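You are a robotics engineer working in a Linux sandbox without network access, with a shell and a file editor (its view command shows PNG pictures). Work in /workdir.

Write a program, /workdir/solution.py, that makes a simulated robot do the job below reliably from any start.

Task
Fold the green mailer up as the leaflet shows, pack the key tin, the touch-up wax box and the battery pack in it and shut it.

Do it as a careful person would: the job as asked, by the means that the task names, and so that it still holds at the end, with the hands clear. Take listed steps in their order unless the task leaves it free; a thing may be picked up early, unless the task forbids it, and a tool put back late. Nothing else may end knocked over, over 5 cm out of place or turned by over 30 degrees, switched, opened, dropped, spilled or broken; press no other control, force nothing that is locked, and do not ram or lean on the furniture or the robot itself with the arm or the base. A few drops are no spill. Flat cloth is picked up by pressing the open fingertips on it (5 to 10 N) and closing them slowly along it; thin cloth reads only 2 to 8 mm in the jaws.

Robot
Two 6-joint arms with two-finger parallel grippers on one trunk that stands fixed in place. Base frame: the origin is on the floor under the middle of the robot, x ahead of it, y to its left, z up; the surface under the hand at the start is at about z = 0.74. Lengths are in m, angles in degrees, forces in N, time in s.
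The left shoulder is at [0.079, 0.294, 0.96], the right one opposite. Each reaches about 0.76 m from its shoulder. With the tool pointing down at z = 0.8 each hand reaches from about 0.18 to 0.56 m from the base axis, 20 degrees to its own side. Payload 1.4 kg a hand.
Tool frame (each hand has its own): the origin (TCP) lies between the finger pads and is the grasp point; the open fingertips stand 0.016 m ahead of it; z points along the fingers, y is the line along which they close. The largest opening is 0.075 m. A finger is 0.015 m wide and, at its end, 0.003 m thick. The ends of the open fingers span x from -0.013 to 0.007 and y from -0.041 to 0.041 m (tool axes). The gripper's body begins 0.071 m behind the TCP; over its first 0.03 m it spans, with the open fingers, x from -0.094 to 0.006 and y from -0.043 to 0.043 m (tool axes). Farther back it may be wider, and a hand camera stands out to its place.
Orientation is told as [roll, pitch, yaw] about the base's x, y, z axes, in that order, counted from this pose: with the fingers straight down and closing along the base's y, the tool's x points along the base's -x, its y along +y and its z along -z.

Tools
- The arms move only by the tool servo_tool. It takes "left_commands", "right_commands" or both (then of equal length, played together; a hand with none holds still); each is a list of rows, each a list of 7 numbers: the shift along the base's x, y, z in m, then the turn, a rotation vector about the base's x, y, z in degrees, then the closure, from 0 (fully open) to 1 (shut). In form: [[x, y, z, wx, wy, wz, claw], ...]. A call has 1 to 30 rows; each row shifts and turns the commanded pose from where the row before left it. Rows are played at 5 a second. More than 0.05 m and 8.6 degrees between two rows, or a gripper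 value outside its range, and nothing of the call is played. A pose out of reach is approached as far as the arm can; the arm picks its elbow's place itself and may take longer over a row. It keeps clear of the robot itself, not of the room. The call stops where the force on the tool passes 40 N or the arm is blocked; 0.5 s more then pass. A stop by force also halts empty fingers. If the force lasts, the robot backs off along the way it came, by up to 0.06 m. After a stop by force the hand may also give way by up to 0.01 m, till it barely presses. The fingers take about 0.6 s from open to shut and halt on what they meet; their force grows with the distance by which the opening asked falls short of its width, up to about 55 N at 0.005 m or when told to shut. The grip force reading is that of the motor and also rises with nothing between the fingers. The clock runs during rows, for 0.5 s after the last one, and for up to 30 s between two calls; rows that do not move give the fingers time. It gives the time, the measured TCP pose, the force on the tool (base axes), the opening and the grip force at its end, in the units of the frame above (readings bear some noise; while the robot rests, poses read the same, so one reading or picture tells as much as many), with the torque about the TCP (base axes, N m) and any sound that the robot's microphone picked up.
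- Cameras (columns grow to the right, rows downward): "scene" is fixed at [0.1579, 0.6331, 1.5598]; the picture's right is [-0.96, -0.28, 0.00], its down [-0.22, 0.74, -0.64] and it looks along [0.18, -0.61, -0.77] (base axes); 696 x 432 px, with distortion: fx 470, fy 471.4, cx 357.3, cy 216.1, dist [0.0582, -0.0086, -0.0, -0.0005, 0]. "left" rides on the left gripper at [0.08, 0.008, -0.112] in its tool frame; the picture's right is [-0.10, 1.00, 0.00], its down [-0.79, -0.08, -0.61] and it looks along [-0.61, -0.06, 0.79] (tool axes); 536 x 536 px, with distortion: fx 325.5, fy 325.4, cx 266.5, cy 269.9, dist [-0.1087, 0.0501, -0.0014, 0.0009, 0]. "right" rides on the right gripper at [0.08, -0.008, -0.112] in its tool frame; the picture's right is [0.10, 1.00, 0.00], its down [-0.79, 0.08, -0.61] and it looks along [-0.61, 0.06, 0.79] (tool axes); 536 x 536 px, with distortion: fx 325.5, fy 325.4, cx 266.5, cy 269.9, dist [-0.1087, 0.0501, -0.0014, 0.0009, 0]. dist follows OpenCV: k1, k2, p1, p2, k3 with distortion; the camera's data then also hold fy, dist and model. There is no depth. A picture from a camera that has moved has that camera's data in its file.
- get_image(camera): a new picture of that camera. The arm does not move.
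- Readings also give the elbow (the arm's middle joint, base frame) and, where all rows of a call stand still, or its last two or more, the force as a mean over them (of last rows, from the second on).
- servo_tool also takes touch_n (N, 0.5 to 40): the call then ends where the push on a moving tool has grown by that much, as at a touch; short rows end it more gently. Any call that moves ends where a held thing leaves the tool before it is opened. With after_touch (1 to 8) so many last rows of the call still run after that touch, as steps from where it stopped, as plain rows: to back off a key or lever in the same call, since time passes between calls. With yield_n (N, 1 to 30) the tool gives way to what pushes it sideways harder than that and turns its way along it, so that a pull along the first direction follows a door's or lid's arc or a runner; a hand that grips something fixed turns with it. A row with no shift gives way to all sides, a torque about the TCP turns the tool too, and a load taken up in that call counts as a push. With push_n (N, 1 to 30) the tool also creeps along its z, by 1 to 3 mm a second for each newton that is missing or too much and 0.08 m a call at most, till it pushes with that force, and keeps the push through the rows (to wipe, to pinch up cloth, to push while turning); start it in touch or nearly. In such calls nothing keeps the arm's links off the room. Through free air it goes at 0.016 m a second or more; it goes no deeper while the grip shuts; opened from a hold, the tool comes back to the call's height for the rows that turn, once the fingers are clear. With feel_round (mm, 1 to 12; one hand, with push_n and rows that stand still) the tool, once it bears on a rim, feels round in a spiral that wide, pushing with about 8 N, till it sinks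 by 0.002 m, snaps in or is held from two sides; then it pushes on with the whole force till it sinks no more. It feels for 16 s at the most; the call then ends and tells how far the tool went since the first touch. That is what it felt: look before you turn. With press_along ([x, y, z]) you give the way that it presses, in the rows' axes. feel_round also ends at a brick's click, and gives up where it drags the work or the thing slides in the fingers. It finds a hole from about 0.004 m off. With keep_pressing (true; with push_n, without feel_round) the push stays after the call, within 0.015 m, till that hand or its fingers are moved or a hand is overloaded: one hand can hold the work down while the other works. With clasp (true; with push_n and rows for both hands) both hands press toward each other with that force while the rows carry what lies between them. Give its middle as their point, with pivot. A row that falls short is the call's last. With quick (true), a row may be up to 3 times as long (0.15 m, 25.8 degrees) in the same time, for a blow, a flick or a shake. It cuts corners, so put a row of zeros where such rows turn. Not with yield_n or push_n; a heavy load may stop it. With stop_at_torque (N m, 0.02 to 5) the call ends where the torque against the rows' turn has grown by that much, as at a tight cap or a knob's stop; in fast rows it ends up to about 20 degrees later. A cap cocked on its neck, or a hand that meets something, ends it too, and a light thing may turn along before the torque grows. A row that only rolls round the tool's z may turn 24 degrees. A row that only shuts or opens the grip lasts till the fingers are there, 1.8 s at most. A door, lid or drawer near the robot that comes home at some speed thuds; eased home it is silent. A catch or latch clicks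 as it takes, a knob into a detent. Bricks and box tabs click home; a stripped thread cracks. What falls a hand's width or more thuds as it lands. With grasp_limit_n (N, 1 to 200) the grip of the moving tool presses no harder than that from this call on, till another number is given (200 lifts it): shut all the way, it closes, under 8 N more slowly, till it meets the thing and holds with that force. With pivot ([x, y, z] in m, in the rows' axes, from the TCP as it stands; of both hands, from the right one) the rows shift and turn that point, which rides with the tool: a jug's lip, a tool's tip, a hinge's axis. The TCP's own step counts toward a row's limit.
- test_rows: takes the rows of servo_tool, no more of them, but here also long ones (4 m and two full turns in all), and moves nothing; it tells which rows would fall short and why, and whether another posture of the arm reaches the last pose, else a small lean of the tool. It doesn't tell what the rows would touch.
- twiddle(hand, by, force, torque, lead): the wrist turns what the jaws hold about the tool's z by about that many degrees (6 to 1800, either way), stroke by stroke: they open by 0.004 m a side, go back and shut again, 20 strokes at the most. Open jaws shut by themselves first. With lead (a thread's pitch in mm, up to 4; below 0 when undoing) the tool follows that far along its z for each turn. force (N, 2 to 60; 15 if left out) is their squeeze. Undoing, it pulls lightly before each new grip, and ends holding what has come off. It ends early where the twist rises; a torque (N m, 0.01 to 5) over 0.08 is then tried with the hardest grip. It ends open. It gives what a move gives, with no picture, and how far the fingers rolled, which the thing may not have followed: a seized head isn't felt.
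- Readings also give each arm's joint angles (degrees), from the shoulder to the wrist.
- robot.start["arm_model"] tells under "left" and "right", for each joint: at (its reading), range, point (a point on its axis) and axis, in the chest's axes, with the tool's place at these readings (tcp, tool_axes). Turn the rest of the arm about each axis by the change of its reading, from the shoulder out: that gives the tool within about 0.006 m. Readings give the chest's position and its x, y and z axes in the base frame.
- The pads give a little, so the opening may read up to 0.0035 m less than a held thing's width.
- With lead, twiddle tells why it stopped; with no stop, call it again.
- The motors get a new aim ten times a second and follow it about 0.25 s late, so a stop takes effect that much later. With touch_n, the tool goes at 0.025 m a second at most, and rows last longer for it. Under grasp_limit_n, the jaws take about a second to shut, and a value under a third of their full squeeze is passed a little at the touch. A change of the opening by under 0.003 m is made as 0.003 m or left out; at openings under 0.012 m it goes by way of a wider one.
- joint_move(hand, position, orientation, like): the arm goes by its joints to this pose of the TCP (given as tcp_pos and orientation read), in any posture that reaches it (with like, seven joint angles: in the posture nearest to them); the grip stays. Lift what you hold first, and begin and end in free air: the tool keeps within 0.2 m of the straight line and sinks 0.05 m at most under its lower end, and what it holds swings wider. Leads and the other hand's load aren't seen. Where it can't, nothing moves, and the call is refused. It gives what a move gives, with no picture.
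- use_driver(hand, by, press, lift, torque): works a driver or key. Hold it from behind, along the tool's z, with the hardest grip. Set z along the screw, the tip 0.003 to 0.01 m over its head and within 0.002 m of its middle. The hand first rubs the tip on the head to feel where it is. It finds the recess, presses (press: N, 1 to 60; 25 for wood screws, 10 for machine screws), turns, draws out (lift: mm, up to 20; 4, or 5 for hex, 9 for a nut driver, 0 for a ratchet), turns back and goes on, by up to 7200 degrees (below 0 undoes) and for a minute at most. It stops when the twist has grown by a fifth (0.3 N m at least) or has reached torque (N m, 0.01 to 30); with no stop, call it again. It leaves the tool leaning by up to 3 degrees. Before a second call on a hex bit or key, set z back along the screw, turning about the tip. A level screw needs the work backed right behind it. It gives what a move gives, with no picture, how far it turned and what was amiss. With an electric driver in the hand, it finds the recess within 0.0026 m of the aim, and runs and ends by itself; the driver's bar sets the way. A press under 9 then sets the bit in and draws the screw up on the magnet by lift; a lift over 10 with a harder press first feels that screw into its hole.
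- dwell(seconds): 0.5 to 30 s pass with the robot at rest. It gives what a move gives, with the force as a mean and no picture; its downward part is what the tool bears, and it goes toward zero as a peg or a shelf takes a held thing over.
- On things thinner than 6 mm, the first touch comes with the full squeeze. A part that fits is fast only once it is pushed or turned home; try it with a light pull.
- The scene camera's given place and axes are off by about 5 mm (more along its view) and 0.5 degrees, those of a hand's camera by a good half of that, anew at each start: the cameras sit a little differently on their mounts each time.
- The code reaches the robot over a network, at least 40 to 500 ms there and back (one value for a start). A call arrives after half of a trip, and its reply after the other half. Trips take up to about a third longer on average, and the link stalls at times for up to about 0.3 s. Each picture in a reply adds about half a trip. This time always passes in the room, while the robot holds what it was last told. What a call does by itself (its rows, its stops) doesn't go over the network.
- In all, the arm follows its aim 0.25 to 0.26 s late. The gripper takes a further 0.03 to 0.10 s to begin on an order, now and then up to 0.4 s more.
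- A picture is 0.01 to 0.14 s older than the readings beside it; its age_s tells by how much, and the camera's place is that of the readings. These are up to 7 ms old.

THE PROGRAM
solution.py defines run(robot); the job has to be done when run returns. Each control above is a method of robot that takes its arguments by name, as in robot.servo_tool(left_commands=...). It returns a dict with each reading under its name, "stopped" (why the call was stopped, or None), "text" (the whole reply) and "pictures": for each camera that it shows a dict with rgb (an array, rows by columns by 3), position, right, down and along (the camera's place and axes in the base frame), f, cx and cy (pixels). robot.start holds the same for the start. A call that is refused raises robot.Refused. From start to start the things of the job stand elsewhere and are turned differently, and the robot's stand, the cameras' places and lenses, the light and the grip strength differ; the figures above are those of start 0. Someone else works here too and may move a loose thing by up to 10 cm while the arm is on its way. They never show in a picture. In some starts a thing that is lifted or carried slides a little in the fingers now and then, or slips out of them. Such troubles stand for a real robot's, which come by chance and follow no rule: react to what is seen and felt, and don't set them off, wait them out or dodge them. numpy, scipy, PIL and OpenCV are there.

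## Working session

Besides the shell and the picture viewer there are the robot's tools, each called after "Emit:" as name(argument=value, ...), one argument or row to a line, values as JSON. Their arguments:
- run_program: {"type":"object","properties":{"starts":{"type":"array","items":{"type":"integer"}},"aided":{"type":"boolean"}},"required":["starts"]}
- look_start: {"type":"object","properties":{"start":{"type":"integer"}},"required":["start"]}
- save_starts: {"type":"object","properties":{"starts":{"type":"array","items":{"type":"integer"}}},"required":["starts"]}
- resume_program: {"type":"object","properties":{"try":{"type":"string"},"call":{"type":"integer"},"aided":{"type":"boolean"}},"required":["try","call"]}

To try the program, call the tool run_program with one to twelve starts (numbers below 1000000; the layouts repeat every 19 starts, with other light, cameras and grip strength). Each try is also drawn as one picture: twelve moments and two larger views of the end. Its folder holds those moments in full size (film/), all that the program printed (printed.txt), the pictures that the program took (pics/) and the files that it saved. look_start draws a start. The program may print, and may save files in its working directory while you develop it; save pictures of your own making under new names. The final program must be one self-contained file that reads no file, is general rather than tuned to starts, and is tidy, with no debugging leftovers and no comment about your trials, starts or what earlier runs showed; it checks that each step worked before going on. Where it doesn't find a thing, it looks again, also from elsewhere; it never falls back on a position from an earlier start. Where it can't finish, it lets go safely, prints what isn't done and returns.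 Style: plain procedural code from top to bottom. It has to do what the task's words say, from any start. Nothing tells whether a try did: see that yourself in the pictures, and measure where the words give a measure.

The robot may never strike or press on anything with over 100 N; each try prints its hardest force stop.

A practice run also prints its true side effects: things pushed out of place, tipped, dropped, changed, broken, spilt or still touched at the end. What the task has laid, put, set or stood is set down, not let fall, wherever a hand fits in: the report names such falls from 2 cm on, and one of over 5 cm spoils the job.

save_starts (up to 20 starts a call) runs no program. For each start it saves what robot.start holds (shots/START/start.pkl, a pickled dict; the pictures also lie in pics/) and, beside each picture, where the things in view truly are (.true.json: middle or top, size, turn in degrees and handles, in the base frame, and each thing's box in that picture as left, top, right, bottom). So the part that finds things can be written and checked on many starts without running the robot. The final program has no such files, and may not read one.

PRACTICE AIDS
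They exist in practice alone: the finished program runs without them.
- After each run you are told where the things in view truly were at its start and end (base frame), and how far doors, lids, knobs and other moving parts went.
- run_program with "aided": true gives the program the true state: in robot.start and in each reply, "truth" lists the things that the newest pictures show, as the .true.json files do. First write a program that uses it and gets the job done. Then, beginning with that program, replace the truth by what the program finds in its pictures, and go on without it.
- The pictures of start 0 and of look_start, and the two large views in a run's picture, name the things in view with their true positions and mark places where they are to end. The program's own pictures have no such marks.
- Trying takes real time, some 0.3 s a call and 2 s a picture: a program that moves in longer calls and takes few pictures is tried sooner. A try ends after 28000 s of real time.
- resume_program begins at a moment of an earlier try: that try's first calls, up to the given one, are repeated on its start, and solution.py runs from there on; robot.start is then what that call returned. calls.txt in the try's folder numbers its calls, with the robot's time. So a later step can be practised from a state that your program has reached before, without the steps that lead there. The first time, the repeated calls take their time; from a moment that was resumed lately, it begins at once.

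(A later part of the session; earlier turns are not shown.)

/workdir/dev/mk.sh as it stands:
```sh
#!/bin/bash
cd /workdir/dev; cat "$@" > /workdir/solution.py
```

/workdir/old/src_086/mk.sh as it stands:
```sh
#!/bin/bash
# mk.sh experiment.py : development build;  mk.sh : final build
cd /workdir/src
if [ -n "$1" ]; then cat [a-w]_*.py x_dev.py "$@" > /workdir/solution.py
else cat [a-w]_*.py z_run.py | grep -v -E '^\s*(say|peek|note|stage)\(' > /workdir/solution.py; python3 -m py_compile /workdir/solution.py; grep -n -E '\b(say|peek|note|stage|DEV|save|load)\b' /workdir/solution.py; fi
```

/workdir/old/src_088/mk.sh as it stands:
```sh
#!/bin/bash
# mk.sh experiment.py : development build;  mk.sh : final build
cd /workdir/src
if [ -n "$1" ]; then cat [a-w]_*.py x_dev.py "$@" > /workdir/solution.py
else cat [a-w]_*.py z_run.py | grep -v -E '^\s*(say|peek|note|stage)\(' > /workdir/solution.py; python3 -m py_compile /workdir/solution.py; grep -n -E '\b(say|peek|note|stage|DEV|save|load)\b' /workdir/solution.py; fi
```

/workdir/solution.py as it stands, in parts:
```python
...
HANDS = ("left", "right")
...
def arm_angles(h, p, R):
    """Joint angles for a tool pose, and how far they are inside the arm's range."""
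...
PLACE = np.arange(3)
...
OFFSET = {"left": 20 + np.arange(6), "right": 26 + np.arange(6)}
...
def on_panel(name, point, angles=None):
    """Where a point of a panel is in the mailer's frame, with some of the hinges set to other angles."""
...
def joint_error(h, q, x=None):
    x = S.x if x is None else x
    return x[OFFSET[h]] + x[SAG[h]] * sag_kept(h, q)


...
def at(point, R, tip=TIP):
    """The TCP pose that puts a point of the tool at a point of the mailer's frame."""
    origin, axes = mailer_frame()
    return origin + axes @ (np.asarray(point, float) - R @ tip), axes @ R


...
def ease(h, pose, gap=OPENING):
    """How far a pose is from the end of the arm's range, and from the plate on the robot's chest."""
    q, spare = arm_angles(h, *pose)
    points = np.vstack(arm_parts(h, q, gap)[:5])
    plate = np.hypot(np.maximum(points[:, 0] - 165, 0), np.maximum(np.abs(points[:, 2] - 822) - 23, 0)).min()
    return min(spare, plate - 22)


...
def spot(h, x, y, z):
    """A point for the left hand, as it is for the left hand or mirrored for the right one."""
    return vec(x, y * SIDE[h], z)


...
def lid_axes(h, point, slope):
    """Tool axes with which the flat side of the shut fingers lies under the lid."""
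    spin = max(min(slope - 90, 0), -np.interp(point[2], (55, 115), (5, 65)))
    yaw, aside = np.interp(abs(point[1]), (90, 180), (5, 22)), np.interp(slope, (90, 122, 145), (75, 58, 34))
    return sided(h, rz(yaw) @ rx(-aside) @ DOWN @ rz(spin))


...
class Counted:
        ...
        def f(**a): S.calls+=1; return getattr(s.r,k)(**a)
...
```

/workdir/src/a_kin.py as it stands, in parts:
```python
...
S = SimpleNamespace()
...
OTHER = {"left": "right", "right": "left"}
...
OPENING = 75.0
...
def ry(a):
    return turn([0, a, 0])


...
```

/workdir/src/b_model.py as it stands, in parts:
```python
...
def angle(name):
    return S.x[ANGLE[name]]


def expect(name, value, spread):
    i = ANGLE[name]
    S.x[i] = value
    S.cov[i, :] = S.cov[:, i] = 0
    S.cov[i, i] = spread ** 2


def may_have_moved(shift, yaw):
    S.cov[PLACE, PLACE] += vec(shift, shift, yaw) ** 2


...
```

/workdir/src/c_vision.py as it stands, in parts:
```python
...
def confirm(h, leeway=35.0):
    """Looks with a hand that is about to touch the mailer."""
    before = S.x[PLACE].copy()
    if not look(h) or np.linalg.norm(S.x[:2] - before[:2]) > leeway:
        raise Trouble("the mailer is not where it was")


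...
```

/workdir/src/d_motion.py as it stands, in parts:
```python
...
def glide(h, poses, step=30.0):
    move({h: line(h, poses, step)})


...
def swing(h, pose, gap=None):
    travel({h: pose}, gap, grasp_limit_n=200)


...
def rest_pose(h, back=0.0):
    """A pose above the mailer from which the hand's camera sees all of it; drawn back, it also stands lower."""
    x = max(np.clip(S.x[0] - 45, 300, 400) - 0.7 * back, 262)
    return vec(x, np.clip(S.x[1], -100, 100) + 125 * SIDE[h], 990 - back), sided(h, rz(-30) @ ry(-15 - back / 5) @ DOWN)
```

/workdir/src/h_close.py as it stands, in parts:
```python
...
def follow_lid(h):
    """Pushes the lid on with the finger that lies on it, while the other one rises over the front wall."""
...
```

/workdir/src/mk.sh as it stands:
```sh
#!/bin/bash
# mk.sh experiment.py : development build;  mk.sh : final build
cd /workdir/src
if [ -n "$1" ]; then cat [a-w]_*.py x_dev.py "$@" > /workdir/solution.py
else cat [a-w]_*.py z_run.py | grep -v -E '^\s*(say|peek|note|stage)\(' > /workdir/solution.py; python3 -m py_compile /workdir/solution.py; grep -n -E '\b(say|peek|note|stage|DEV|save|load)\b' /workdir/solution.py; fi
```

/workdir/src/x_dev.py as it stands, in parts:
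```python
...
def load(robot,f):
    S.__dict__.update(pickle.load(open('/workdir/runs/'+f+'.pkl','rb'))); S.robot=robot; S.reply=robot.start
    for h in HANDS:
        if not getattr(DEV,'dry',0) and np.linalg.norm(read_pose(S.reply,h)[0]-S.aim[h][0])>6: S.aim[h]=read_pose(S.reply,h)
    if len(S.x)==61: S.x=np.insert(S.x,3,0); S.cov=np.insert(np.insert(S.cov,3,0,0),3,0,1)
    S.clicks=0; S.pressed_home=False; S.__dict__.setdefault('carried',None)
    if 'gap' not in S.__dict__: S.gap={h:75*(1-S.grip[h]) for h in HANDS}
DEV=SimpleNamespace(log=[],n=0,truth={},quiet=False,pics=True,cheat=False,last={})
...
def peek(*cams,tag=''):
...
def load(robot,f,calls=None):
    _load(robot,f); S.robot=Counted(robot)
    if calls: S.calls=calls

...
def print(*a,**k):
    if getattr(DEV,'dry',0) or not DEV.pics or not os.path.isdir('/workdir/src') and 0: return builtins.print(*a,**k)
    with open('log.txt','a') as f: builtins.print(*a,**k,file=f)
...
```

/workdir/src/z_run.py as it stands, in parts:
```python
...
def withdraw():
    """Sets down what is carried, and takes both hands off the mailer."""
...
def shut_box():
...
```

```bash
cd /workdir/src; cut -c1-170 ../runs/089_start318/log.txt; cat > e9.py <<'E'
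_ridge=ridge_pose; _tuck=tuck_flap; DEV.tucks=0
def ridge_pose(h,slope,flap,*a):
    return _ridge(h,slope,88 if DEV.tucks==1 and slope>=43 and flap>100 else flap,*a)
def tuck_flap():
    DEV.tucks+=1; _tuck()
def run(robot):
    load(robot,'088_start318/c473',473)
    try:
        shut_box(); print('SHUT')
    except (Trouble, robot.Refused) as t:
        print('Not done',t); withdraw()
E
./mk.sh z_run.py e9.py
```

```text
== DONE folding the flap t 717.9 call 473
== DONE folding the wings t 717.9 call 473
== DONE standing the lid up t 717.9 call 473
== DONE squaring the box up t 717.9 call 473
 #1 l t721 79/113 d[ 2  0 -1] box[382  10   1] T[387 20 2] Ltop=96/89 Rfe=84/90 Rtop=96/80 Rinn=90/99
   l t726 aim[ 39.2 -13.6 173.3] at[ 39.7 -12.7 171.2] F[ 8. -0.  1.] gap74.8
  TRUE  back=90 Lbe=90 Lwin=103 Ltop=89 lid=6 Rfe=90 Rinn=99 Rwin=99 Rout=90 Rtop=80 flap=66 x=387 y=20 yaw=2
   l t727 aim[ 31.1  -9.1 163.5] at[ 29.6  -9.9 163.3] F[ 5. -2.  1.] gap71.8
  TRUE  front=89 Linn=91 lid=8 flap=80
   l t728 aim[ 25.4  -3.9 151.9] at[ 24.5  -6.3 153.2] F[ 5. -1.  2.] gap66.1
  TRUE  lid=9 flap=96 x=385
   l t730 aim[ 25.3  -0.3 141.5] at[ 22.6  -3.7 145.3] F[ 5. -2.  3.] gap65.9
  TRUE  Lout=90 lid=11 flap=104
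   l t733 aim[ 28.7   3.3 129.6] at[ 23.8  -3.6 141.1] F[-6.  2.  8.] gap55.9
  TRUE  lid=9 flap=115 x=381
   l t734 aim[ 29.4   6.3 122.4] at[ 20.1  -4.3 140.8] F[-2.  0. 13.] gap51.7
  TRUE  lid=13
 #2 r t734 145/202 d[ 6 -2  0] box[378  12   0] T[381 20 2] lid=14/13 flap=116 Ltop=95/88 Rtop=97/80
   l t738 aim[  8.9   3.9 119.8] at[  7.2  -6.7 132.6] F[ 3. -2.  8.] gap51.2
  TRUE  lid=25
   l t740 aim[ -7.1   2.7 111.7] at[ -5.8  -7.1 120.5] F[1. 0. 7.] gap50.4
  TRUE  Lfe=90 lid=38
   l t743 aim[-18.5   2.6 100.5] at[-13.2  -6.4 108.1] F[-0. -3.  2.] gap48.3
  TRUE  lid=54 flap=106 x=389
   l t745 aim[-26.8   2.8  88.4] at[-21.   -4.8  96.3] F[ 4. -2.  1.] gap48.1
  TRUE  lid=63 flap=104 y=23
   l t746 aim[-30.9   3.7  75.6] at[-25.2  -2.9  84.1] F[ 2. -2.  3.] gap48.1
  TRUE  lid=70 flap=103
   l t747 aim[-48.    6.6  72.2] at[-39.9   4.6  75.8] F[-4.  1.  2.] gap56.3
  TRUE  lid=82 flap=97
   l t748 aim[-55.    9.2  68.6] at[-44.5   5.9  71.6] F[-2. -0.  3.] gap64.5
  TRUE  lid=88 flap=92 y=25
   l t750 aim[-60.   11.3  63.9] at[-49.1   5.5  70. ] F[-3.  6. 13.] gap74.8
  TRUE  lid=91 flap=88
 #3 lrlr t755 572/782 d[-4 -2 -1] box[382  13   0] T[389 25 2] lid=91 flap=86 Lfe=84/90 Ltop=96/88 Rfe=85/90 Rtop=96/80 Rinn=89/100
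== DONE tucking the flap in t 755.3 call 515
 #4 l t764 65/77 d[-1 -1 -2] box[382  13   0] T[389 25 2] Lfe=84/90 Ltop=96/88 Rtop=96/80
   l t768 aim[-51.7  19.3  49. ] at[-42.8  13.2  58.8] F[-2.  2. 26.] gap0.0
  TRUE  
 #5 lrlr t774 503/639 d[-1 -1  0] box[385  14   0] T[389 25 2] lid=90 Lfe=83/90 Ltop=96/88 Rfe=84/90 Rtop=97/80 Rinn=89/100
== DONE pressing the lid shut t 774.3 call 528
SHUT
```

Emit:
resume_program(
  try="088_start318",
  call=473,
  aided=true,
)

```text
start 318: the program ran to its end; ended at 778 s after 55 calls; force stops 0; side effects: none; picture: runs/090_start318/film.png
truly, at the start (base frame, m): green mailer middle [0.418, 0.091, 0.741], turned -86.0 degrees; key tin middle [0.619, 0.364, 0.748], turned -122.0 degrees; green mailer inside top [0.422, 0.092, 0.743], turned -86.0 degrees; touch-up wax box middle [0.583, -0.168, 0.748], turned 126.0 degrees; battery pack middle [0.332, -0.145, 0.749], turned -42.0 degrees; green mailer left front ear middle [0.32, 0.206, 0.741], turned to -0.0 degrees (shut 90.0, open 0.0); green mailer right front ear middle [0.338, -0.036, 0.741], turned to -0.0 degrees (shut 90.0, open 0.0); green mailer left outer wall middle [0.409, 0.221, 0.741], turned to -0.0 degrees (shut 90.0, open 0.0); green mailer left wall top middle [0.406, 0.256, 0.741], turned to 0.0 degrees (shut 90.0, open 0.0); green mailer left inner wall middle [0.404, 0.29, 0.741], turned to 0.0 degrees (shut 90.0, open 0.0); green mailer right inner wall middle [0.433, -0.107, 0.741], turned to 0.0 degrees (shut 90.0, open 0.0); green mailer right wall top middle [0.43, -0.073, 0.741], turned to 0.0 degrees (shut 90.0, open 0.0); green mailer front wall middle [0.328, 0.085, 0.741], turned to 0.0 degrees (shut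 90.0, open 0.0); green mailer right outer wall middle [0.428, -0.038, 0.741], turned to -0.0 degrees (shut 90.0, open 0.0); green mailer left back ear middle [0.498, 0.219, 0.741], turned to 0.0 degrees (shut 90.0, open 0.0); green mailer back wall middle [0.509, 0.098, 0.741], turned to -0.0 degrees (shut 90.0, open 0.0)
truly, at the end (base frame, m): green mailer middle [0.375, 0.022, 0.741], turned -88.0 degrees; green mailer right wall top middle [0.378, -0.073, 0.805], turned to 79.8 degrees (shut 90.0, open 0.0); green mailer left wall top middle [0.372, 0.117, 0.805], turned to 88.4 degrees (shut 90.0, open 0.0); green mailer left lid wing middle [0.373, 0.104, 0.779], turned to 102.9 degrees (shut 90.0, open 0.0); green mailer right lid wing middle [0.379, -0.062, 0.779], turned to 98.8 degrees (shut 90.0, open 0.0); green mailer left front ear middle [0.339, 0.116, 0.772], turned to 89.5 degrees (shut 90.0, open 0.0); green mailer right front ear middle [0.345, -0.074, 0.772], turned to 89.5 degrees (shut 90.0, open 0.0); green mailer right inner wall middle [0.378, -0.07, 0.775], turned to 99.5 degrees (shut 90.0, open 0.0); green mailer left outer wall middle [0.372, 0.12, 0.773], turned to 89.6 degrees (shut 90.0, open 0.0); green mailer left inner wall middle [0.372, 0.113, 0.774], turned to 90.9 degrees (shut 90.0, open 0.0); green mailer right outer wall middle [0.378, -0.077, 0.773], turned to 89.6 degrees (shut 90.0, open 0.0); green mailer lid middle [0.376, 0.022, 0.802], turned to 91.5 degrees (shut 90.0, open 0.0); green mailer front wall middle [0.316, 0.02, 0.773], turned to 89.3 degrees (shut 90.0, open 0.0); green mailer tuck flap middle [0.319, 0.02, 0.772], turned to 88.1 degrees (shut 90.0, open 0.0); green mailer back wall middle [0.433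, 0.024, 0.773], turned to 90.8 degrees (shut 90.0, open 0.0)
truly, parts that move: green mailer left front ear turns from 90 (shut) to 0 (open) degrees: -0 at the start, -0 to 89.5 on the way, 89.5 at the end; green mailer right front ear turns from 90 (shut) to 0 (open) degrees: -0 at the start, -0 to 89.5 on the way, 89.5 at the end; green mailer left outer wall turns from 90 (shut) to 0 (open) degrees: -0 at the start, -0 to 89.6 on the way, 89.6 at the end; green mailer left wall top turns from 90 (shut) to 0 (open) degrees: 0 at the start, 0 to 88.7 on the way, 88.4 at the end; green mailer left inner wall turns from 90 (shut) to 0 (open) degrees: 0 at the start, 0 to 90.9 on the way, 90.9 at the end; green mailer right inner wall turns from 90 (shut) to 0 (open) degrees: 0 at the start, 0 to 99.5 on the way, 99.5 at the end; green mailer right wall top turns from 90 (shut) to 0 (open) degrees: 0 at the start, 0 to 80 on the way, 79.8 at the end; green mailer front wall turns from 90 (shut) to 0 (open) degrees: 0 at the start, 0 to 89.4 on the way, 89.3 at the end
```

```bash
cd /workdir; cut -c1-170 runs/090_start318/log.txt
```

```text
== DONE folding the flap t 717.9 call 473
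== DONE folding the wings t 717.9 call 473
== DONE standing the lid up t 717.9 call 473
== DONE squaring the box up t 717.9 call 473
 #1 l t721 83/117 d[ 2  0 -1] box[382  10   1] T[387 20 2] Ltop=96/89 Rfe=84/90 Rtop=96/80 Rinn=90/99
   l t725 aim[ 38.9 -13.6 173.3] at[ 39.1 -13.2 170.9] F[ 5. -1.  2.] gap74.8
  TRUE  back=90 Linn=91 Lwin=103 Ltop=89 lid=6 Rfe=90 Rinn=99 Rwin=99 Rout=90 Rtop=80 flap=66 x=387 y=20 yaw=2
   l t726 aim[ 30.9  -9.1 163.5] at[ 29.4 -10.6 162.3] F[ 6. -1.  2.] gap71.8
  TRUE  front=89 lid=8 flap=80
   l t728 aim[ 25.2  -3.9 151.9] at[ 23.8  -7.3 154.7] F[ 7. -2.  2.] gap65.9
  TRUE  Lout=90 lid=10 flap=93
   l t730 aim[ 25.1  -0.2 141.5] at[ 22.4  -4.3 144.9] F[ 5. -1.  2.] gap65.1
  TRUE  flap=105 x=385
   l t731 aim[ 28.5   3.3 129.5] at[ 23.9  -3.6 139. ] F[-5.  0.  8.] gap57.1
  TRUE  flap=115
   l t734 aim[ 29.2   6.3 122.3] at[ 18.9  -6.7 141.8] F[-2. -2. 13.] gap50.2
  TRUE  lid=12 x=379 y=17
 #2 r t734 153/204 d[9 0 0] box[376   9   0] T[379 17 1] lid=14 flap=116 Ltop=95/89 Rfe=84/90 Rtop=97/80
   l t737 aim[  8.7   3.9 119.7] at[  6.   -7.6 131.9] F[ 1. -1. 11.] gap50.4
  TRUE  lid=26
   l t740 aim[-17.8   2.4 117.2] at[-11.6   1.7 116.6] F[ 1. -1.  2.] gap64.0
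  TRUE  lid=36 flap=111 x=377 y=22
   l t741 aim[-29.6   2.2 104.1] at[-19.9   0.1 105.1] F[ 5. -2.  1.] gap64.3
  TRUE  lid=46
   l t743 aim[-37.9   2.3  90.4] at[-26.7  -0.3  93.1] F[ 5. -3.  1.] gap64.3
  TRUE  lid=55 x=375
   l t744 aim[-41.9   2.9  76.1] at[-33.    0.4  80.4] F[-2.  3.  5.] gap64.3
  TRUE  lid=64 flap=107
   l t746 aim[-48.1   6.6  72.1] at[-37.1   4.6  73.2] F[-3.  2.  3.] gap55.4
  TRUE  lid=81 flap=97
   l t747 aim[-55.1   9.2  68.5] at[-40.1   5.3  69.3] F[-2.  0.  4.] gap64.5
  TRUE  lid=89 flap=91
   l t748 aim[-60.1  11.3  63.8] at[-44.8   4.3  69.1] F[-4.  5. 16.] gap74.8
  TRUE  lid=91 flap=88
 #3 lrlr t754 548/759 d[ 8 -2 -1] box[369  12   1] T[375 22 2] lid=79/92 flap=91 Ltop=95/88 Rfe=84/90 Rtop=97/80 Rinn=89/100
== DONE tucking the flap in t 753.6 call 514
 #4 l t766 80/94 d[-2  1 -1] box[369  11   1] T[375 22 2] lid=79/92 Ltop=95/88 Rtop=97/80 Rinn=89/100
   l t771 aim[-51.3  19.7  48.9] at[-51.1  24.7  55. ] F[-7.  6. 36.] gap0.0
  TRUE  Lfe=90
 #5 lrlr t778 571/780 d[ 0  0 -1] box[370  10   1] T[375 22 2] lid=77/92 Ltop=95/88 Rfe=84/90 Rtop=97/80 Rinn=89/100
== DONE pressing the lid shut t 777.6 call 528
SHUT
```

```bash
cd /workdir/src; cat > e9.py <<'E'
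_tuck=tuck_flap; DEV.tucks=0
def tuck_flap():
    DEV.tucks+=1
    if DEV.tucks>1: return _tuck()
    h = "left" if S.x[2] > 0 else "right"
    o, S.lid_rest = OTHER[h], max(angle("lid"), 0)
    swing(o, rest_pose(o, 85), OPENING)
    p, R, _ = ridge_pose(h, S.lid_rest, 60, 0, 32)
    swing(h, (p - 60 * R[:, 2], ry(-8) @ R), OPENING)
    confirm(h)
    glide(h, [ridge_pose(h, S.lid_rest, 60, 0, away) for away in (32, 10)], 15)
    glide(h, [ridge_pose(h, a, 55, 0, 6) for a in (10,25,40,55,68)], 8)
    peek(o)
    follow_lid(h)
    expect("lid", 86, 8)
    expect("flap", 92, 5)
    may_have_moved(10, 3)
def run(robot):
    load(robot,'088_start318/c473',473)
    try:
        shut_box(); print('SHUT')
    except (Trouble, robot.Refused) as t:
        print('Not done',t); withdraw()
E
./mk.sh z_run.py e9.py; cd ..; cat dev/tk.py
```

```text
import sys,re,glob
for d in sorted(sum((glob.glob('/workdir/runs/'+a+'*') for a in sys.argv[1:]),[])):
    try: txt=open(d+'/log.txt').read()
    except Exception: continue
    st={}; out=''; on=False; x0=None
    for l in txt.splitlines():
        m=re.search(r' T\[(\S+) (\S+) (\S+)\]',l)
        if m: st['x']=int(m[1])
        if l.startswith('  TRUE'):
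            st.update({k:int(v) for k,v in re.findall(r'(\w+)=(-?\d+)',l)})
            if on and new: out+=f" {st.get('lid',0)}/{st.get('flap',0)}"+(f"({st['x']-x0:+d})" if abs(st['x']-x0)>5 else ''); new=False
        m=re.match(r'\s+([lr]) t\d+ aim\[\s*(\S+)\s+(\S+)\s+(\S+)\s*\]',l)
        if m:
            if not on and float(m[4])>125 and 0<float(m[2])<70 and abs(float(m[3]))<30: on=True; out+=m[1]; x0=st.get('x',0)
            new=True
        if on and l.startswith(' #'):
            m=re.search(r'flap=(\S+)',l); out+=' [%s]'%(m[1] if m else '')
            if 'lrlr' in l: on=False; out+='\n             '
        if on and re.match('[a-z]',l): out+=' !'+l[20:45]
    if out: print(d[-12:].replace('_start',' '),out.rstrip())
```

Emit:
resume_program(
  try="088_start318",
  call=473,
  aided=true,
)

```text
start 318: the program ran to its end; ended at 1086 s after 240 calls; force stops 0; side effects: none; picture: runs/091_start318/film.png
truly, at the start (base frame, m): green mailer middle [0.418, 0.091, 0.741], turned -86.0 degrees; key tin middle [0.619, 0.364, 0.748], turned -122.0 degrees; green mailer inside top [0.422, 0.092, 0.743], turned -86.0 degrees; touch-up wax box middle [0.583, -0.168, 0.748], turned 126.0 degrees; battery pack middle [0.332, -0.145, 0.749], turned -42.0 degrees; green mailer left front ear middle [0.32, 0.206, 0.741], turned to -0.0 degrees (shut 90.0, open 0.0); green mailer right front ear middle [0.338, -0.036, 0.741], turned to -0.0 degrees (shut 90.0, open 0.0); green mailer left outer wall middle [0.409, 0.221, 0.741], turned to -0.0 degrees (shut 90.0, open 0.0); green mailer left wall top middle [0.406, 0.256, 0.741], turned to 0.0 degrees (shut 90.0, open 0.0); green mailer left inner wall middle [0.404, 0.29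, 0.741], turned to 0.0 degrees (shut 90.0, open 0.0); green mailer right inner wall middle [0.433, -0.107, 0.741], turned to 0.0 degrees (shut 90.0, open 0.0); green mailer right wall top middle [0.43, -0.073, 0.741], turned to 0.0 degrees (shut 90.0, open 0.0); green mailer front wall middle [0.328, 0.085, 0.741], turned to 0.0 degrees (shut 90.0, open 0.0); green mailer right outer wall middle [0.428, -0.038, 0.741], turned to -0.0 degrees (shut 90.0, open 0.0); green mailer left back ear middle [0.498, 0.219, 0.741], turned to 0.0 degrees (shut 90.0, open 0.0); green mailer back wall middle [0.509, 0.098, 0.741], turned to -0.0 degrees (shut 90.0, open 0.0)
truly, at the end (base frame, m): green mailer middle [0.415, 0.028, 0.741], turned -87.0 degrees; key tin middle [0.415, 0.074, 0.751], turned -171.0 degrees; green mailer inside top [0.419, 0.028, 0.743], turned -87.0 degrees; touch-up wax box middle [0.417, -0.025, 0.751], turned 4.0 degrees; battery pack middle [0.425, 0.027, 0.752], turned 8.0 degrees; green mailer tuck flap middle [0.414, 0.028, 0.925], turned to 50.6 degrees (shut 90.0, open 0.0); green mailer left lid wing middle [0.431, 0.111, 0.854], turned to 102.6 degrees (shut 90.0, open 0.0); green mailer right lid wing middle [0.438, -0.055, 0.854], turned to 98.3 degrees (shut 90.0, open 0.0); green mailer left wall top middle [0.41, 0.123, 0.805], turned to 87.4 degrees (shut 90.0, open 0.0); green mailer right wall top middle [0.419, -0.067, 0.805], turned to 79.5 degrees (shut 90.0, open 0.0); green mailer lid middle [0.457, 0.03, 0.86], turned to 16.2 degrees (shut 90.0, open 0.0); green mailer left front ear middle [0.377, 0.121, 0.772], turned to 89.5 degrees (shut 90.0, open 0.0); green mailer right front ear middle [0.386, -0.069, 0.772],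 turned to 89.5 degrees (shut 90.0, open 0.0); green mailer left outer wall middle [0.41, 0.126, 0.773], turned to 89.6 degrees (shut 90.0, open 0.0); green mailer left inner wall middle [0.41, 0.119, 0.774], turned to 92.0 degrees (shut 90.0, open 0.0); green mailer right inner wall middle [0.419, -0.063, 0.775], turned to 99.7 degrees (shut 90.0, open 0.0)
truly, parts that move: green mailer left front ear turns from 90 (shut) to 0 (open) degrees: -0 at the start, -0 to 89.5 on the way, 89.5 at the end; green mailer right front ear turns from 90 (shut) to 0 (open) degrees: -0 at the start, -0 to 89.5 on the way, 89.5 at the end; green mailer left outer wall turns from 90 (shut) to 0 (open) degrees: -0 at the start, -0 to 90.2 on the way, 89.6 at the end; green mailer left wall top turns from 90 (shut) to 0 (open) degrees: 0 at the start, 0 to 88.7 on the way, 87.4 at the end; green mailer left inner wall turns from 90 (shut) to 0 (open) degrees: 0 at the start, 0 to 92 on the way, 92 at the end; green mailer right inner wall turns from 90 (shut) to 0 (open) degrees: 0 at the start, 0 to 99.7 on the way, 99.7 at the end; green mailer right wall top turns from 90 (shut) to 0 (open) degrees: 0 at the start, 0 to 80.8 on the way, 79.5 at the end; green mailer front wall turns from 90 (shut) to 0 (open) degrees: 0 at the start, 0 to 91.2 on the way, 89.3 at the end
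```

```bash
cd /workdir; cut -c1-170 runs/091_start318/log.txt
```

```text
== DONE folding the flap t 717.9 call 473
== DONE folding the wings t 717.9 call 473
== DONE standing the lid up t 717.9 call 473
== DONE squaring the box up t 717.9 call 473
 #1 l t722 83/120 d[ 2  0 -1] box[382  10   1] T[387 20 2] Ltop=96/89 Rfe=84/90 Rtop=96/80 Rinn=90/99
  TRUE  back=91 front=89 Lwin=103 Lout=90 Ltop=89 lid=63 Rfe=90 Rinn=99 Rwin=99 Rtop=80 flap=74 x=368 y=19 yaw=2
   l t731 aim[-48.3   6.7  71.9] at[-49.2   2.6  73.8] F[-4.  1.  4.] gap57.8
  TRUE  lid=83 flap=65 x=371
   l t732 aim[-55.3   9.3  68.2] at[-50.1   1.9  73.8] F[-4.  3.  7.] gap63.4
  TRUE  lid=86 flap=50
   l t734 aim[-60.2  11.4  63.5] at[-52.7   0.1  75.2] F[-6.  5. 16.] gap74.3
  TRUE  Rout=90 flap=43 x=375
 #2 lrlr t739 802/1016 d[11  3  0] box[370   8   1] T[375 18 2] lid=49 flap=47 Ltop=96/88 Rtop=96/80 Rinn=91/99
 #3 r t749 215/260 d[ 2 -1  1] box[370   8   0] T[375 18 2] Rtop=98/80 Rinn=89/99
   r t752 aim[-40.  -93.4  50.1] at[-41.  -89.   65.9] F[ 2. -1.  8.] gap0.0
  TRUE  Linn=91 lid=50 flap=47
standing the lid up: a place is out of the left hand's reach
 #4 lrlr t769 722/909 d[16 39  0] box[364 -30   4] T[369 -19 5] lid=47 flap=47 Ltop=96/88 Rfe=85/90 Rtop=97/81 Rinn=88/98
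 #5 l t779 155/202 d[ 0 -1  0] box[364 -30   4] T[369 -19 5] Ltop=97/88 Rfe=85/90 Rtop=97/81 Rinn=88/98
   l t782 aim[-40.4  92.6  51.7] at[-39.6  88.4  64.8] F[1. 1. 8.] gap0.0
  TRUE  lid=48 x=369 y=-19 yaw=5
   r t788 aim[-66.1 -50.  118.6] at[-64.9 -49.9 122.3] F[ 1. -2.  2.] gap0.0
  TRUE  lid=45
   r t792 aim[ 63.4 -50.  205.1] at[ 64.4 -48.5 205.6] F[-6.  1.  1.] gap0.0
  TRUE  back=89 lid=-12 flap=39
 #6 lrlr t803 696/904 d[ 2 -2 -3] box[363 -27   4] T[369 -19 5] lid=4/6 flap=46 Ltop=96/88 Rfe=85/90 Rtop=98/81 Rinn=88/98
== DONE standing the lid up t 802.8 call 525
 #7 l t811 45/61 d[0 1 0] box[363 -28   4] T[369 -19 5] Lfe=83/90 Ltop=97/88 Rtop=98/81
   l t818 aim[-59.   42.   43.4] at[-59.2  39.6  45. ] F[ 1. -2.  0.] gap2.7
 #8 lr t823 283/346 d[2 2 0] box[379   6   1] T[384 15 3] lid=6/8 Lfe=84/90 Ltop=96/88 Rfe=85/90 Rtop=98/81 Rinn=88/99
== DONE squaring the box up t 822.8 call 535
 #9 l t827 88/109 d[ 2  0 -1] box[379   7   1] T[384 15 3] Ltop=96/88 Rfe=85/90 Rtop=98/81 Rinn=88/99
   l t831 aim[ 35.9 -12.7 172.7] at[ 37.2 -13.  173.6] F[ 5. -1.  0.] gap71.6
  TRUE  lid=14 flap=48 x=384 y=15 yaw=3
   l t832 aim[ 31.1  -9.1 163.5] at[ 33.3  -9.6 164.8] F[ 6. -1.  0.] gap71.6
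  TRUE  lid=21
   l t834 aim[ 25.6  -4.  152. ] at[ 27.7  -4.4 153.6] F[ 7. -2.  0.] gap68.7
  TRUE  lid=31
   l t835 aim[ 25.7  -0.4 141.7] at[ 24.8  -2.1 146.3] F[ 3. -1.  3.] gap65.9
  TRUE  lid=37
   l t836 aim[ 29.2   3.  129.9] at[ 20.5   0.  139.4] F[-3. -0.  5.] gap58.4
  TRUE  lid=43 x=390
   l t837 aim[ 29.8   5.9 122.8] at[ 22.2   3.2 129.1] F[ 3. -1.  2.] gap49.8
  TRUE  lid=53 x=409
 #10 r t837 104/204 d[-24   1   0] box[400   8   2] T[409 16 3] lid=24/53 flap=106/49 Ltop=97/88 Rtop=98/80 Rinn=88/99
   l t840 aim[  7.9   4.1 119. ] at[  3.7   2.6 123. ] F[ 5. -2.  0.] gap49.8
  TRUE  lid=60 x=419 y=17
   l t842 aim[ -8.    2.8 110.8] at[ -7.    0.6 113. ] F[ 6. -2.  0.] gap49.6
  TRUE  back=91 lid=67 Rbe=90
   l t843 aim[-19.3   2.7  99.6] at[-21.4   0.6 100.4] F[ 3. -2.  0.] gap49.6
  TRUE  lid=70 flap=56
   l t844 aim[-27.4   3.   87.5] at[-28.8   0.8  88.1] F[ 2. -2.  1.] gap49.6
  TRUE  lid=74 flap=61
   l t846 aim[-31.4   3.8  74.7] at[-32.1   0.7  77.1] F[-2.  2.  4.] gap49.6
  TRUE  lid=79 flap=63
   l t847 aim[-48.5   6.7  71.4] at[-40.2   2.4  76.7] F[-3.  2.  2.] gap55.6
  TRUE  lid=82 flap=58
   l t848 aim[-55.5   9.3  67.6] at[-43.5   2.4  75.3] F[-2.  1.  5.] gap63.8
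  TRUE  lid=86 flap=51
   l t850 aim[-60.3  11.5  62.8] at[-46.3   1.4  75.6] F[-4.  5. 16.] gap74.5
  TRUE  front=91 flap=43 x=422
 #11 lrlr t856 819/998 d[-20   2   0] box[417   4   1] T[421 16 2] lid=49 flap=45 Ltop=97/88 Rtop=98/80 Rinn=88/99
 #12 l t865 162/205 d[ 1 -1  0] box[417   4   1] T[421 16 2] Ltop=98/88 Rtop=98/80 Rinn=88/99
   l t868 aim[-40.6  93.7  48.8] at[-38.9  87.9  64.6] F[ 2. -0.  8.] gap0.0
  TRUE  lid=49 flap=45
standing the lid up: a place is out of the right hand's reach
 #13 lrlr t885 676/896 d[  2 -50  -1] box[408  51  -4] T[412 62 -2] lid=48 flap=45 Lfe=85/90 Ltop=98/88 Rtop=98/80 Rinn=89/99
 #14 r t898 164/230 d[1 0 1] box[408  51  -4] T[412 62 -2] Ltop=98/88 Rtop=99/80 Rinn=88/99
   r t902 aim[-41.3 -92.9  50.3] at[-41.4 -87.5  65.4] F[-1. -0.  9.] gap0.0
  TRUE  Lfe=90 x=412 y=62 yaw=-2
   l t907 aim[-67.7  50.  118.7] at[-68.1  48.5 120.5] F[-0.  1.  2.] gap0.0
  TRUE  lid=46
   l t912 aim[ 65.4  50.  206.2] at[ 65.6  49.6 207.1] F[-6. -1.  2.] gap0.0
  TRUE  back=89 lid=-13 flap=39
 #15 lrlr t923 779/1008 d[ 0 -1  0] box[407  51  -4] T[412 62 -2] lid=4 flap=46/44 Lfe=85/90 Ltop=98/88 Linn=88/91 Rbe=84/90 Rtop=99/80 Rinn=87/99
== DONE standing the lid up t 922.7 call 608
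 #16 l t932 49/61 d[-1  1  0] box[407  51  -4] T[412 62 -2] Lfe=85/90 Ltop=98/88 Linn=88/91 Rtop=99/80
   l t938 aim[-58.9  42.   43.4] at[-55.6  43.1  44.4] F[3. 1. 0.] gap2.7
 #17 lr t943 290/355 d[-5 -4  0] box[385  12   1] T[390 22 2] lid=5/8 Lfe=84/90 Ltop=99/88 Linn=88/92 Rfe=84/90 Rtop=99/80 Rinn=87/99
== DONE squaring the box up t 943.4 call 618
 #18 l t948 98/115 d[ 1  0 -1] box[384  13   1] T[390 22 2] Ltop=99/88 Rfe=84/90 Rbe=84/90 Rtop=99/80 Rinn=87/99
   l t951 aim[ 35.6 -12.7 172.7] at[ 35.4 -14.2 173.5] F[ 6. -1.  1.] gap71.6
  TRUE  front=89 lid=14 flap=48 x=390 y=22 yaw=2
   l t953 aim[ 30.7  -9.1 163.4] at[ 32.  -10.5 163.6] F[-4.  1. -1.] gap71.6
  TRUE  lid=22
   l t954 aim[ 25.2  -3.9 151.9] at[ 26.9  -4.9 153.4] F[-1. -0.  1.] gap68.7
  TRUE  lid=31
   l t955 aim[ 25.3  -0.3 141.6] at[ 23.8  -3.  146. ] F[-2.  0.  2.] gap65.7
  TRUE  lid=38
   l t957 aim[ 28.9   3.1 129.7] at[ 18.7  -1.4 139.2] F[-8.  0.  3.] gap58.4
  TRUE  lid=43 x=394
   l t958 aim[ 29.5   5.9 122.7] at[ 21.5   2.1 129.2] F[-7.  0.  2.] gap49.8
  TRUE  lid=53 x=415 yaw=4
 #19 r t958 107/218 d[-28   5   0] box[408  13   3] T[415 23 4] lid=20/53 flap=94/50 Ltop=99/88 Linn=88/92 Rtop=99/80 Rinn=87/99
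tucking the flap in: the flap is not bent far enough
 #20 lrlr t970 602/855 d[-1 -2  0] box[408  13   2] T[415 25 4] lid=18 flap=51 Lfe=84/90 Ltop=99/88 Linn=87/92 Rfe=84/90 Rbe=85/90 Rtop=99/80 Rinn=87/99
 #21 l t982 123/171 d[-1 -3  1] box[408  13   2] T[415 25 4] Ltop=101/88 Linn=85/92 Rtop=99/80 Rinn=87/99
   l t986 aim[-40.3  93.6  49.4] at[-42.2  89.3  65.2] F[-1.  1.  7.] gap0.0
  TRUE  lid=18 flap=50 y=25
standing the lid up: a place is out of the right hand's reach
 #22 lrlr t1003 562/738 d[ -1 -48   0] box[400  56  -4] T[402 67 -2] lid=18 flap=50 Lfe=84/90 Ltop=102/88 Linn=85/92 Rtop=100/80 Rinn=87/99
 #23 r t1012 142/203 d[3 0 1] box[400  56  -4] T[402 67 -2] Rtop=100/80 Rinn=87/99
   r t1016 aim[-41.5 -92.9  50.5] at[-40.5 -88.3  66. ] F[ 0.  0. 10.] gap0.0
  TRUE  x=402 y=67 yaw=-2
   l t1021 aim[-19.4  50.  171.3] at[-18.3  48.6 171.6] F[-1. -0. -2.] gap0.0
  TRUE  
   l t1024 aim[ 68.4  50.  203.4] at[ 69.2  48.7 205.2] F[-6. -1.  1.] gap0.0
  TRUE  lid=-17 flap=44
 #24 lrlr t1035 593/822 d[ 2 -2  0] box[396  56  -4] T[402 67 -2] lid=0 flap=47/44 Lfe=85/90 Ltop=101/88 Linn=84/92 Rfe=83/90 Rbe=83/90 Rtop=100/80 Rinn=86/99
== DONE standing the lid up t 1035.1 call 677
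 #25 l t1047 49/63 d[-1  1 -1] box[396  56  -4] T[402 67 -2] Lfe=85/90 Ltop=101/88 Linn=85/92 Rtop=101/80
   l t1054 aim[-59.6  42.   43.4] at[-57.1  42.4  44.9] F[-4.  6.  4.] gap2.7
 #26 lr t1059 291/361 d[-4 -5  0] box[384  12   1] T[389 22 2] lid=1/4 Lfe=84/90 Ltop=102/88 Linn=85/92 Rfe=84/90 Rtop=100/80 Rinn=86/100
== DONE squaring the box up t 1058.7 call 687
 #27 l t1063 95/121 d[ 2  0 -1] box[384  12   1] T[389 22 2] Ltop=102/88 Rfe=84/90 Rbe=84/90 Rtop=100/80 Rinn=86/100
   l t1067 aim[ 38.3 -13.5 173.2] at[ 40.6 -14.2 171.3] F[ 6. -1.  0.] gap74.8
  TRUE  lid=13 flap=49 x=389 y=22 yaw=2
   l t1068 aim[ 30.3  -9.  163.4] at[ 33.3  -9.3 163.4] F[ 4. -0.  2.] gap71.6
  TRUE  lid=21
   l t1070 aim[ 24.7  -3.8 151.8] at[ 25.8  -4.9 151.4] F[ 7. -2.  0.] gap68.7
  TRUE  lid=32
   l t1071 aim[ 24.8  -0.2 141.4] at[ 24.6  -3.3 145.9] F[ 1. -1.  3.] gap65.9
  TRUE  lid=37
   l t1072 aim[ 28.2   3.3 129.5] at[ 19.6  -1.1 137.6] F[-7. -0.  2.] gap58.4
  TRUE  lid=44 x=396
   l t1073 aim[ 28.8   6.2 122.3] at[ 21.9   2.6 128.4] F[-2. -1.  4.] gap49.8
  TRUE  lid=53 x=414 yaw=4
 #28 r t1073 96/210 d[-27   3  -1] box[405  14   3] T[414 23 4] lid=19/53 flap=96/51 Ltop=102/87 Linn=84/92 Rtop=100/80 Rinn=86/100
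tucking the flap in: the flap is not bent far enough
 #29 lrlr t1086 595/817 d[-5 -4 -1] box[407  18   2] T[415 28 3] lid=17 flap=51 Lfe=85/90 Ltop=101/87 Linn=84/92 Rfe=84/90 Rtop=99/80 Rinn=87/100
Not done tucking the flap in
```

```bash
cd /workdir; python3 dev/tk.py 085 088 089 090 | cut -c1-190; grep -h -B3 'DONE folding the flap' runs/08[58]*/log.txt | grep -o 'flap=[0-9/]*' | tr '\n' ' '
cat > /tmp/rl.py <<'E'
import sys,pickle; sys.path.insert(0,'/workdir')
import os; os.chdir('/tmp')
import solution as s
from solution import *
DEV.dry=1
S.__dict__.update(pickle.load(open('/workdir/runs/088_start318/c473.pkl','rb')))
for h in HANDS:
  o=OTHER[h]
  for pl in ((370,8,0),(417,4,1),(408,13,2),(360,30,7),(410,-15,7),(410,35,-7)):
    S.x[PLACE]=pl; expect('flap',47,1); expect('lid',49,1)
    def under(slope, y=50.0, below=6.0):
        point = on_panel("flap", spot(h, 276, y, below), {"lid": slope})
        return at(point, lid_axes(h, spot(h, 0, max(y,115), 115), 25))
    def e(hh,f):
        p=f(); q=arm_angles(hh,*p)[0]; q=q-joint_error(hh,q)
        return f"{ease(hh,p,0):.0f}"+str(np.round(q[3:]).astype(int))
    out=[e(h,lambda:under(49,150,18)),e(h,lambda:under(49,50,18)),e(h,lambda:under(-18))]
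    print(h,pl,*out)
  print(S.x[OFFSET[h]])
E
python3 /tmp/rl.py
```

```text
085 138 r 5/64 7/77 9/89 11/101 11/113 15/115 [116] 27/115 36/115 46/115 56/115 68/109 82/97 88/92 91/88 [86/88]
085 142 r 6/64 8/78 10/92 10/105 10/115 15/115 [116] 29/115 39/115 48/115 61/115 70/113 80/98 88/92 92/88 [82/88]
085 156 r 6/66 6/78 10/93 10/103 10/115 13/115(-7) [115] 27/115(-7) 39/115(-7) 51/115(-7) 61/115(-7) 69/113 81/97 87/93 91/88 [85]
085 159 r 6/64 9/76 12/90 12/102 12/115 14/115 [116] 26/115 36/115 46/115 56/115 64/115 78/100 86/94(-6) 91/88(-6) [89]
085 161 r 6/65 8/77 8/93 11/102 11/115 15/115 [116] 28/115 38/115 47/115 57/115 70/104 82/97 88/92 91/88 [90/88]
085 165 r 6/65 9/76 11/91 11/103 11/115 14/115 [115] 26/115 36/115 47/115 57/115 70/103(+6) 82/97(+6) 88/92(+6) 91/88(+6) [90/88]
085 213 r 7/64 9/78 11/92 11/102 11/115 15/115 [117/115] 28/115 37/115 46/115 56/115 70/103(+6) 82/97(+6) 88/92(+6) 92/88(+8) [91]
085 218 l 6/62 8/75 10/90 12/98 12/115 14/115 [117/115] 26/115 36/115 45/115 59/107 69/103 81/97 86/93 91/88 [86/88]
085 222 r 5/64 5/78 8/93 10/102 10/115 17/115 [117/115] 30/115 40/115 50/115 58/115 71/103(+8) 82/96(+8) 88/92(+6) 91/88(+6) [90/88]
085 223 r 6/63 8/75 10/89 10/102 10/115 11/115(-6) [116] 32/115 42/115 51/115 61/115 70/115 83/96 89/90 91/88 [85/88]
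088 309 r 6/67 7/78 10/92 10/104 10/115 14/115 [117] 27/115 37/115 46/115 55/115 63/115 77/100(-7) 86/94(-7) 91/88(-7) [89]
088 311 l 5/65 7/78 10/91 10/102 10/115 14/115 [116] 26/115 35/115 45/115 56/115 67/112 81/97 87/93 91/88 [90/88]
088 312 r 5/65 7/78 9/91 9/104 9/115 13/115 [116] 25/115 35/115 44/115 60/106 70/103 79/99 86/94 91/88 [92/88]
088 313 l 6/66 8/80 10/93 10/108 10/115 14/115 [117/115] 27/115 38/115 47/115 62/108 71/105 81/97 87/92 91/88 [89]
088 314 r 6/68 8/79 11/92 11/104 11/115 14/115 [115] 26/115 36/115 47/115 57/115 64/115 77/100(-8) 86/94(-8) 91/88(-8) [86]
088 315 l 5/59 8/71 10/85 10/98 10/114 13/114 [116] 26/114 35/114 44/114 56/114 64/114 68/103 83/96 90/90 [86/90]
088 316 l 5/66 7/78 9/93 9/100 9/115 16/115 [117/115] 30/115 39/115 48/115 59/115 67/113 77/100 85/94 91/88 [89]
088 317 r 5/66 7/79 9/93 9/101 9/115 14/115 [116] 26/115 37/115 46/115 54/115 68/104 81/98 87/93 91/88 [85/88]
088 318 l 6/66 8/80 8/95 10/105 8/115 12/115(-9) [117] 27/115(-9) 38/115(-9) 56/104 60/104 60/107 60/101 84/60 86/49 [55]
088 321 r 5/65 7/78 9/91 9/103 9/115 15/115(-6) [116] 28/115(-6) 38/115(-6) 49/115(-6) 58/115(-6) 68/110 82/97 87/92 91/88 [92/88]
089 318 l 6/66 8/80 9/96 11/104 9/115(-6) 13/115(-6) [116] 25/115(-6) 38/115(-6) 54/106 63/104 70/103 82/97 88/92 91/88 [86]
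090 318 l 6/66 8/80 10/93 10/105 10/115 12/115(-8) [116] 26/115(-8) 36/111(-10) 46/111(-10) 55/111(-12) 64/107(-12) 81/97(-12) 89/91(-12) 91/88(-12) [91]
flap=113 flap=58 flap=113 flap=59 flap=113 flap=59 flap=110 flap=56 flap=110 flap=57 flap=110 flap=57 flap=110 flap=56 flap=109 flap=56 flap=114 flap=60/58 flap=110 flap=57 flap=115 flap=60 flap=113 flap=60 flap=117 flap=60 flap=112 flap=58 flap=114 flap=59 flap=108 flap=54 flap=111 flap=59 flap=116 flap=59 flap=115 flap=58 flap=114 flap=58 left (370, 8, 0) 14[-23  16  82] -6[-72  28 122] 1[-21  24 115]
left (417, 4, 1) 16[-33  18  95] -6[-62  28 122] 0[-17  25 116]
left (408, 13, 2) 15[-31  18  91] -6[-65  28 122] 0[-18  24 116]
left (360, 30, 7) -0[-38  17  86] -12[-92  33 128] -4[-32  27 120]
left (410, -15, 7) -4[-77  27 120] -18[-82  40 134] -11[-33  32 127]
left (410, 35, -7) 14[38 17 42] 14[-15  17  87] 15[18 17 90]
[ 1.12 -0.16  0.1  -0.7  -0.64  1.97]
right (370, 8, 0) 16[-45  17 100] -10[-79  29 130] -3[-28  24 123]
right (417, 4, 1) 15[-31  16  97] -4[-62  25 124] 2[-17  22 119]
right (408, 13, 2) 15[-34  16  99] -5[-63  26 125] 1[-18  23 120]
right (360, 30, 7) 14[-26  15  90] -4[-66  25 124] 2[-19  22 118]
right (410, -15, 7) 13[19 14 60] 16[-32  17 103] 16[  5  17 102]
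right (410, 35, -7) -11[-89  30 131] -20[-86  42 141] -13[-39  33 134]
[-1.16  0.05  0.37  2.47  1.03 -2.37]
```

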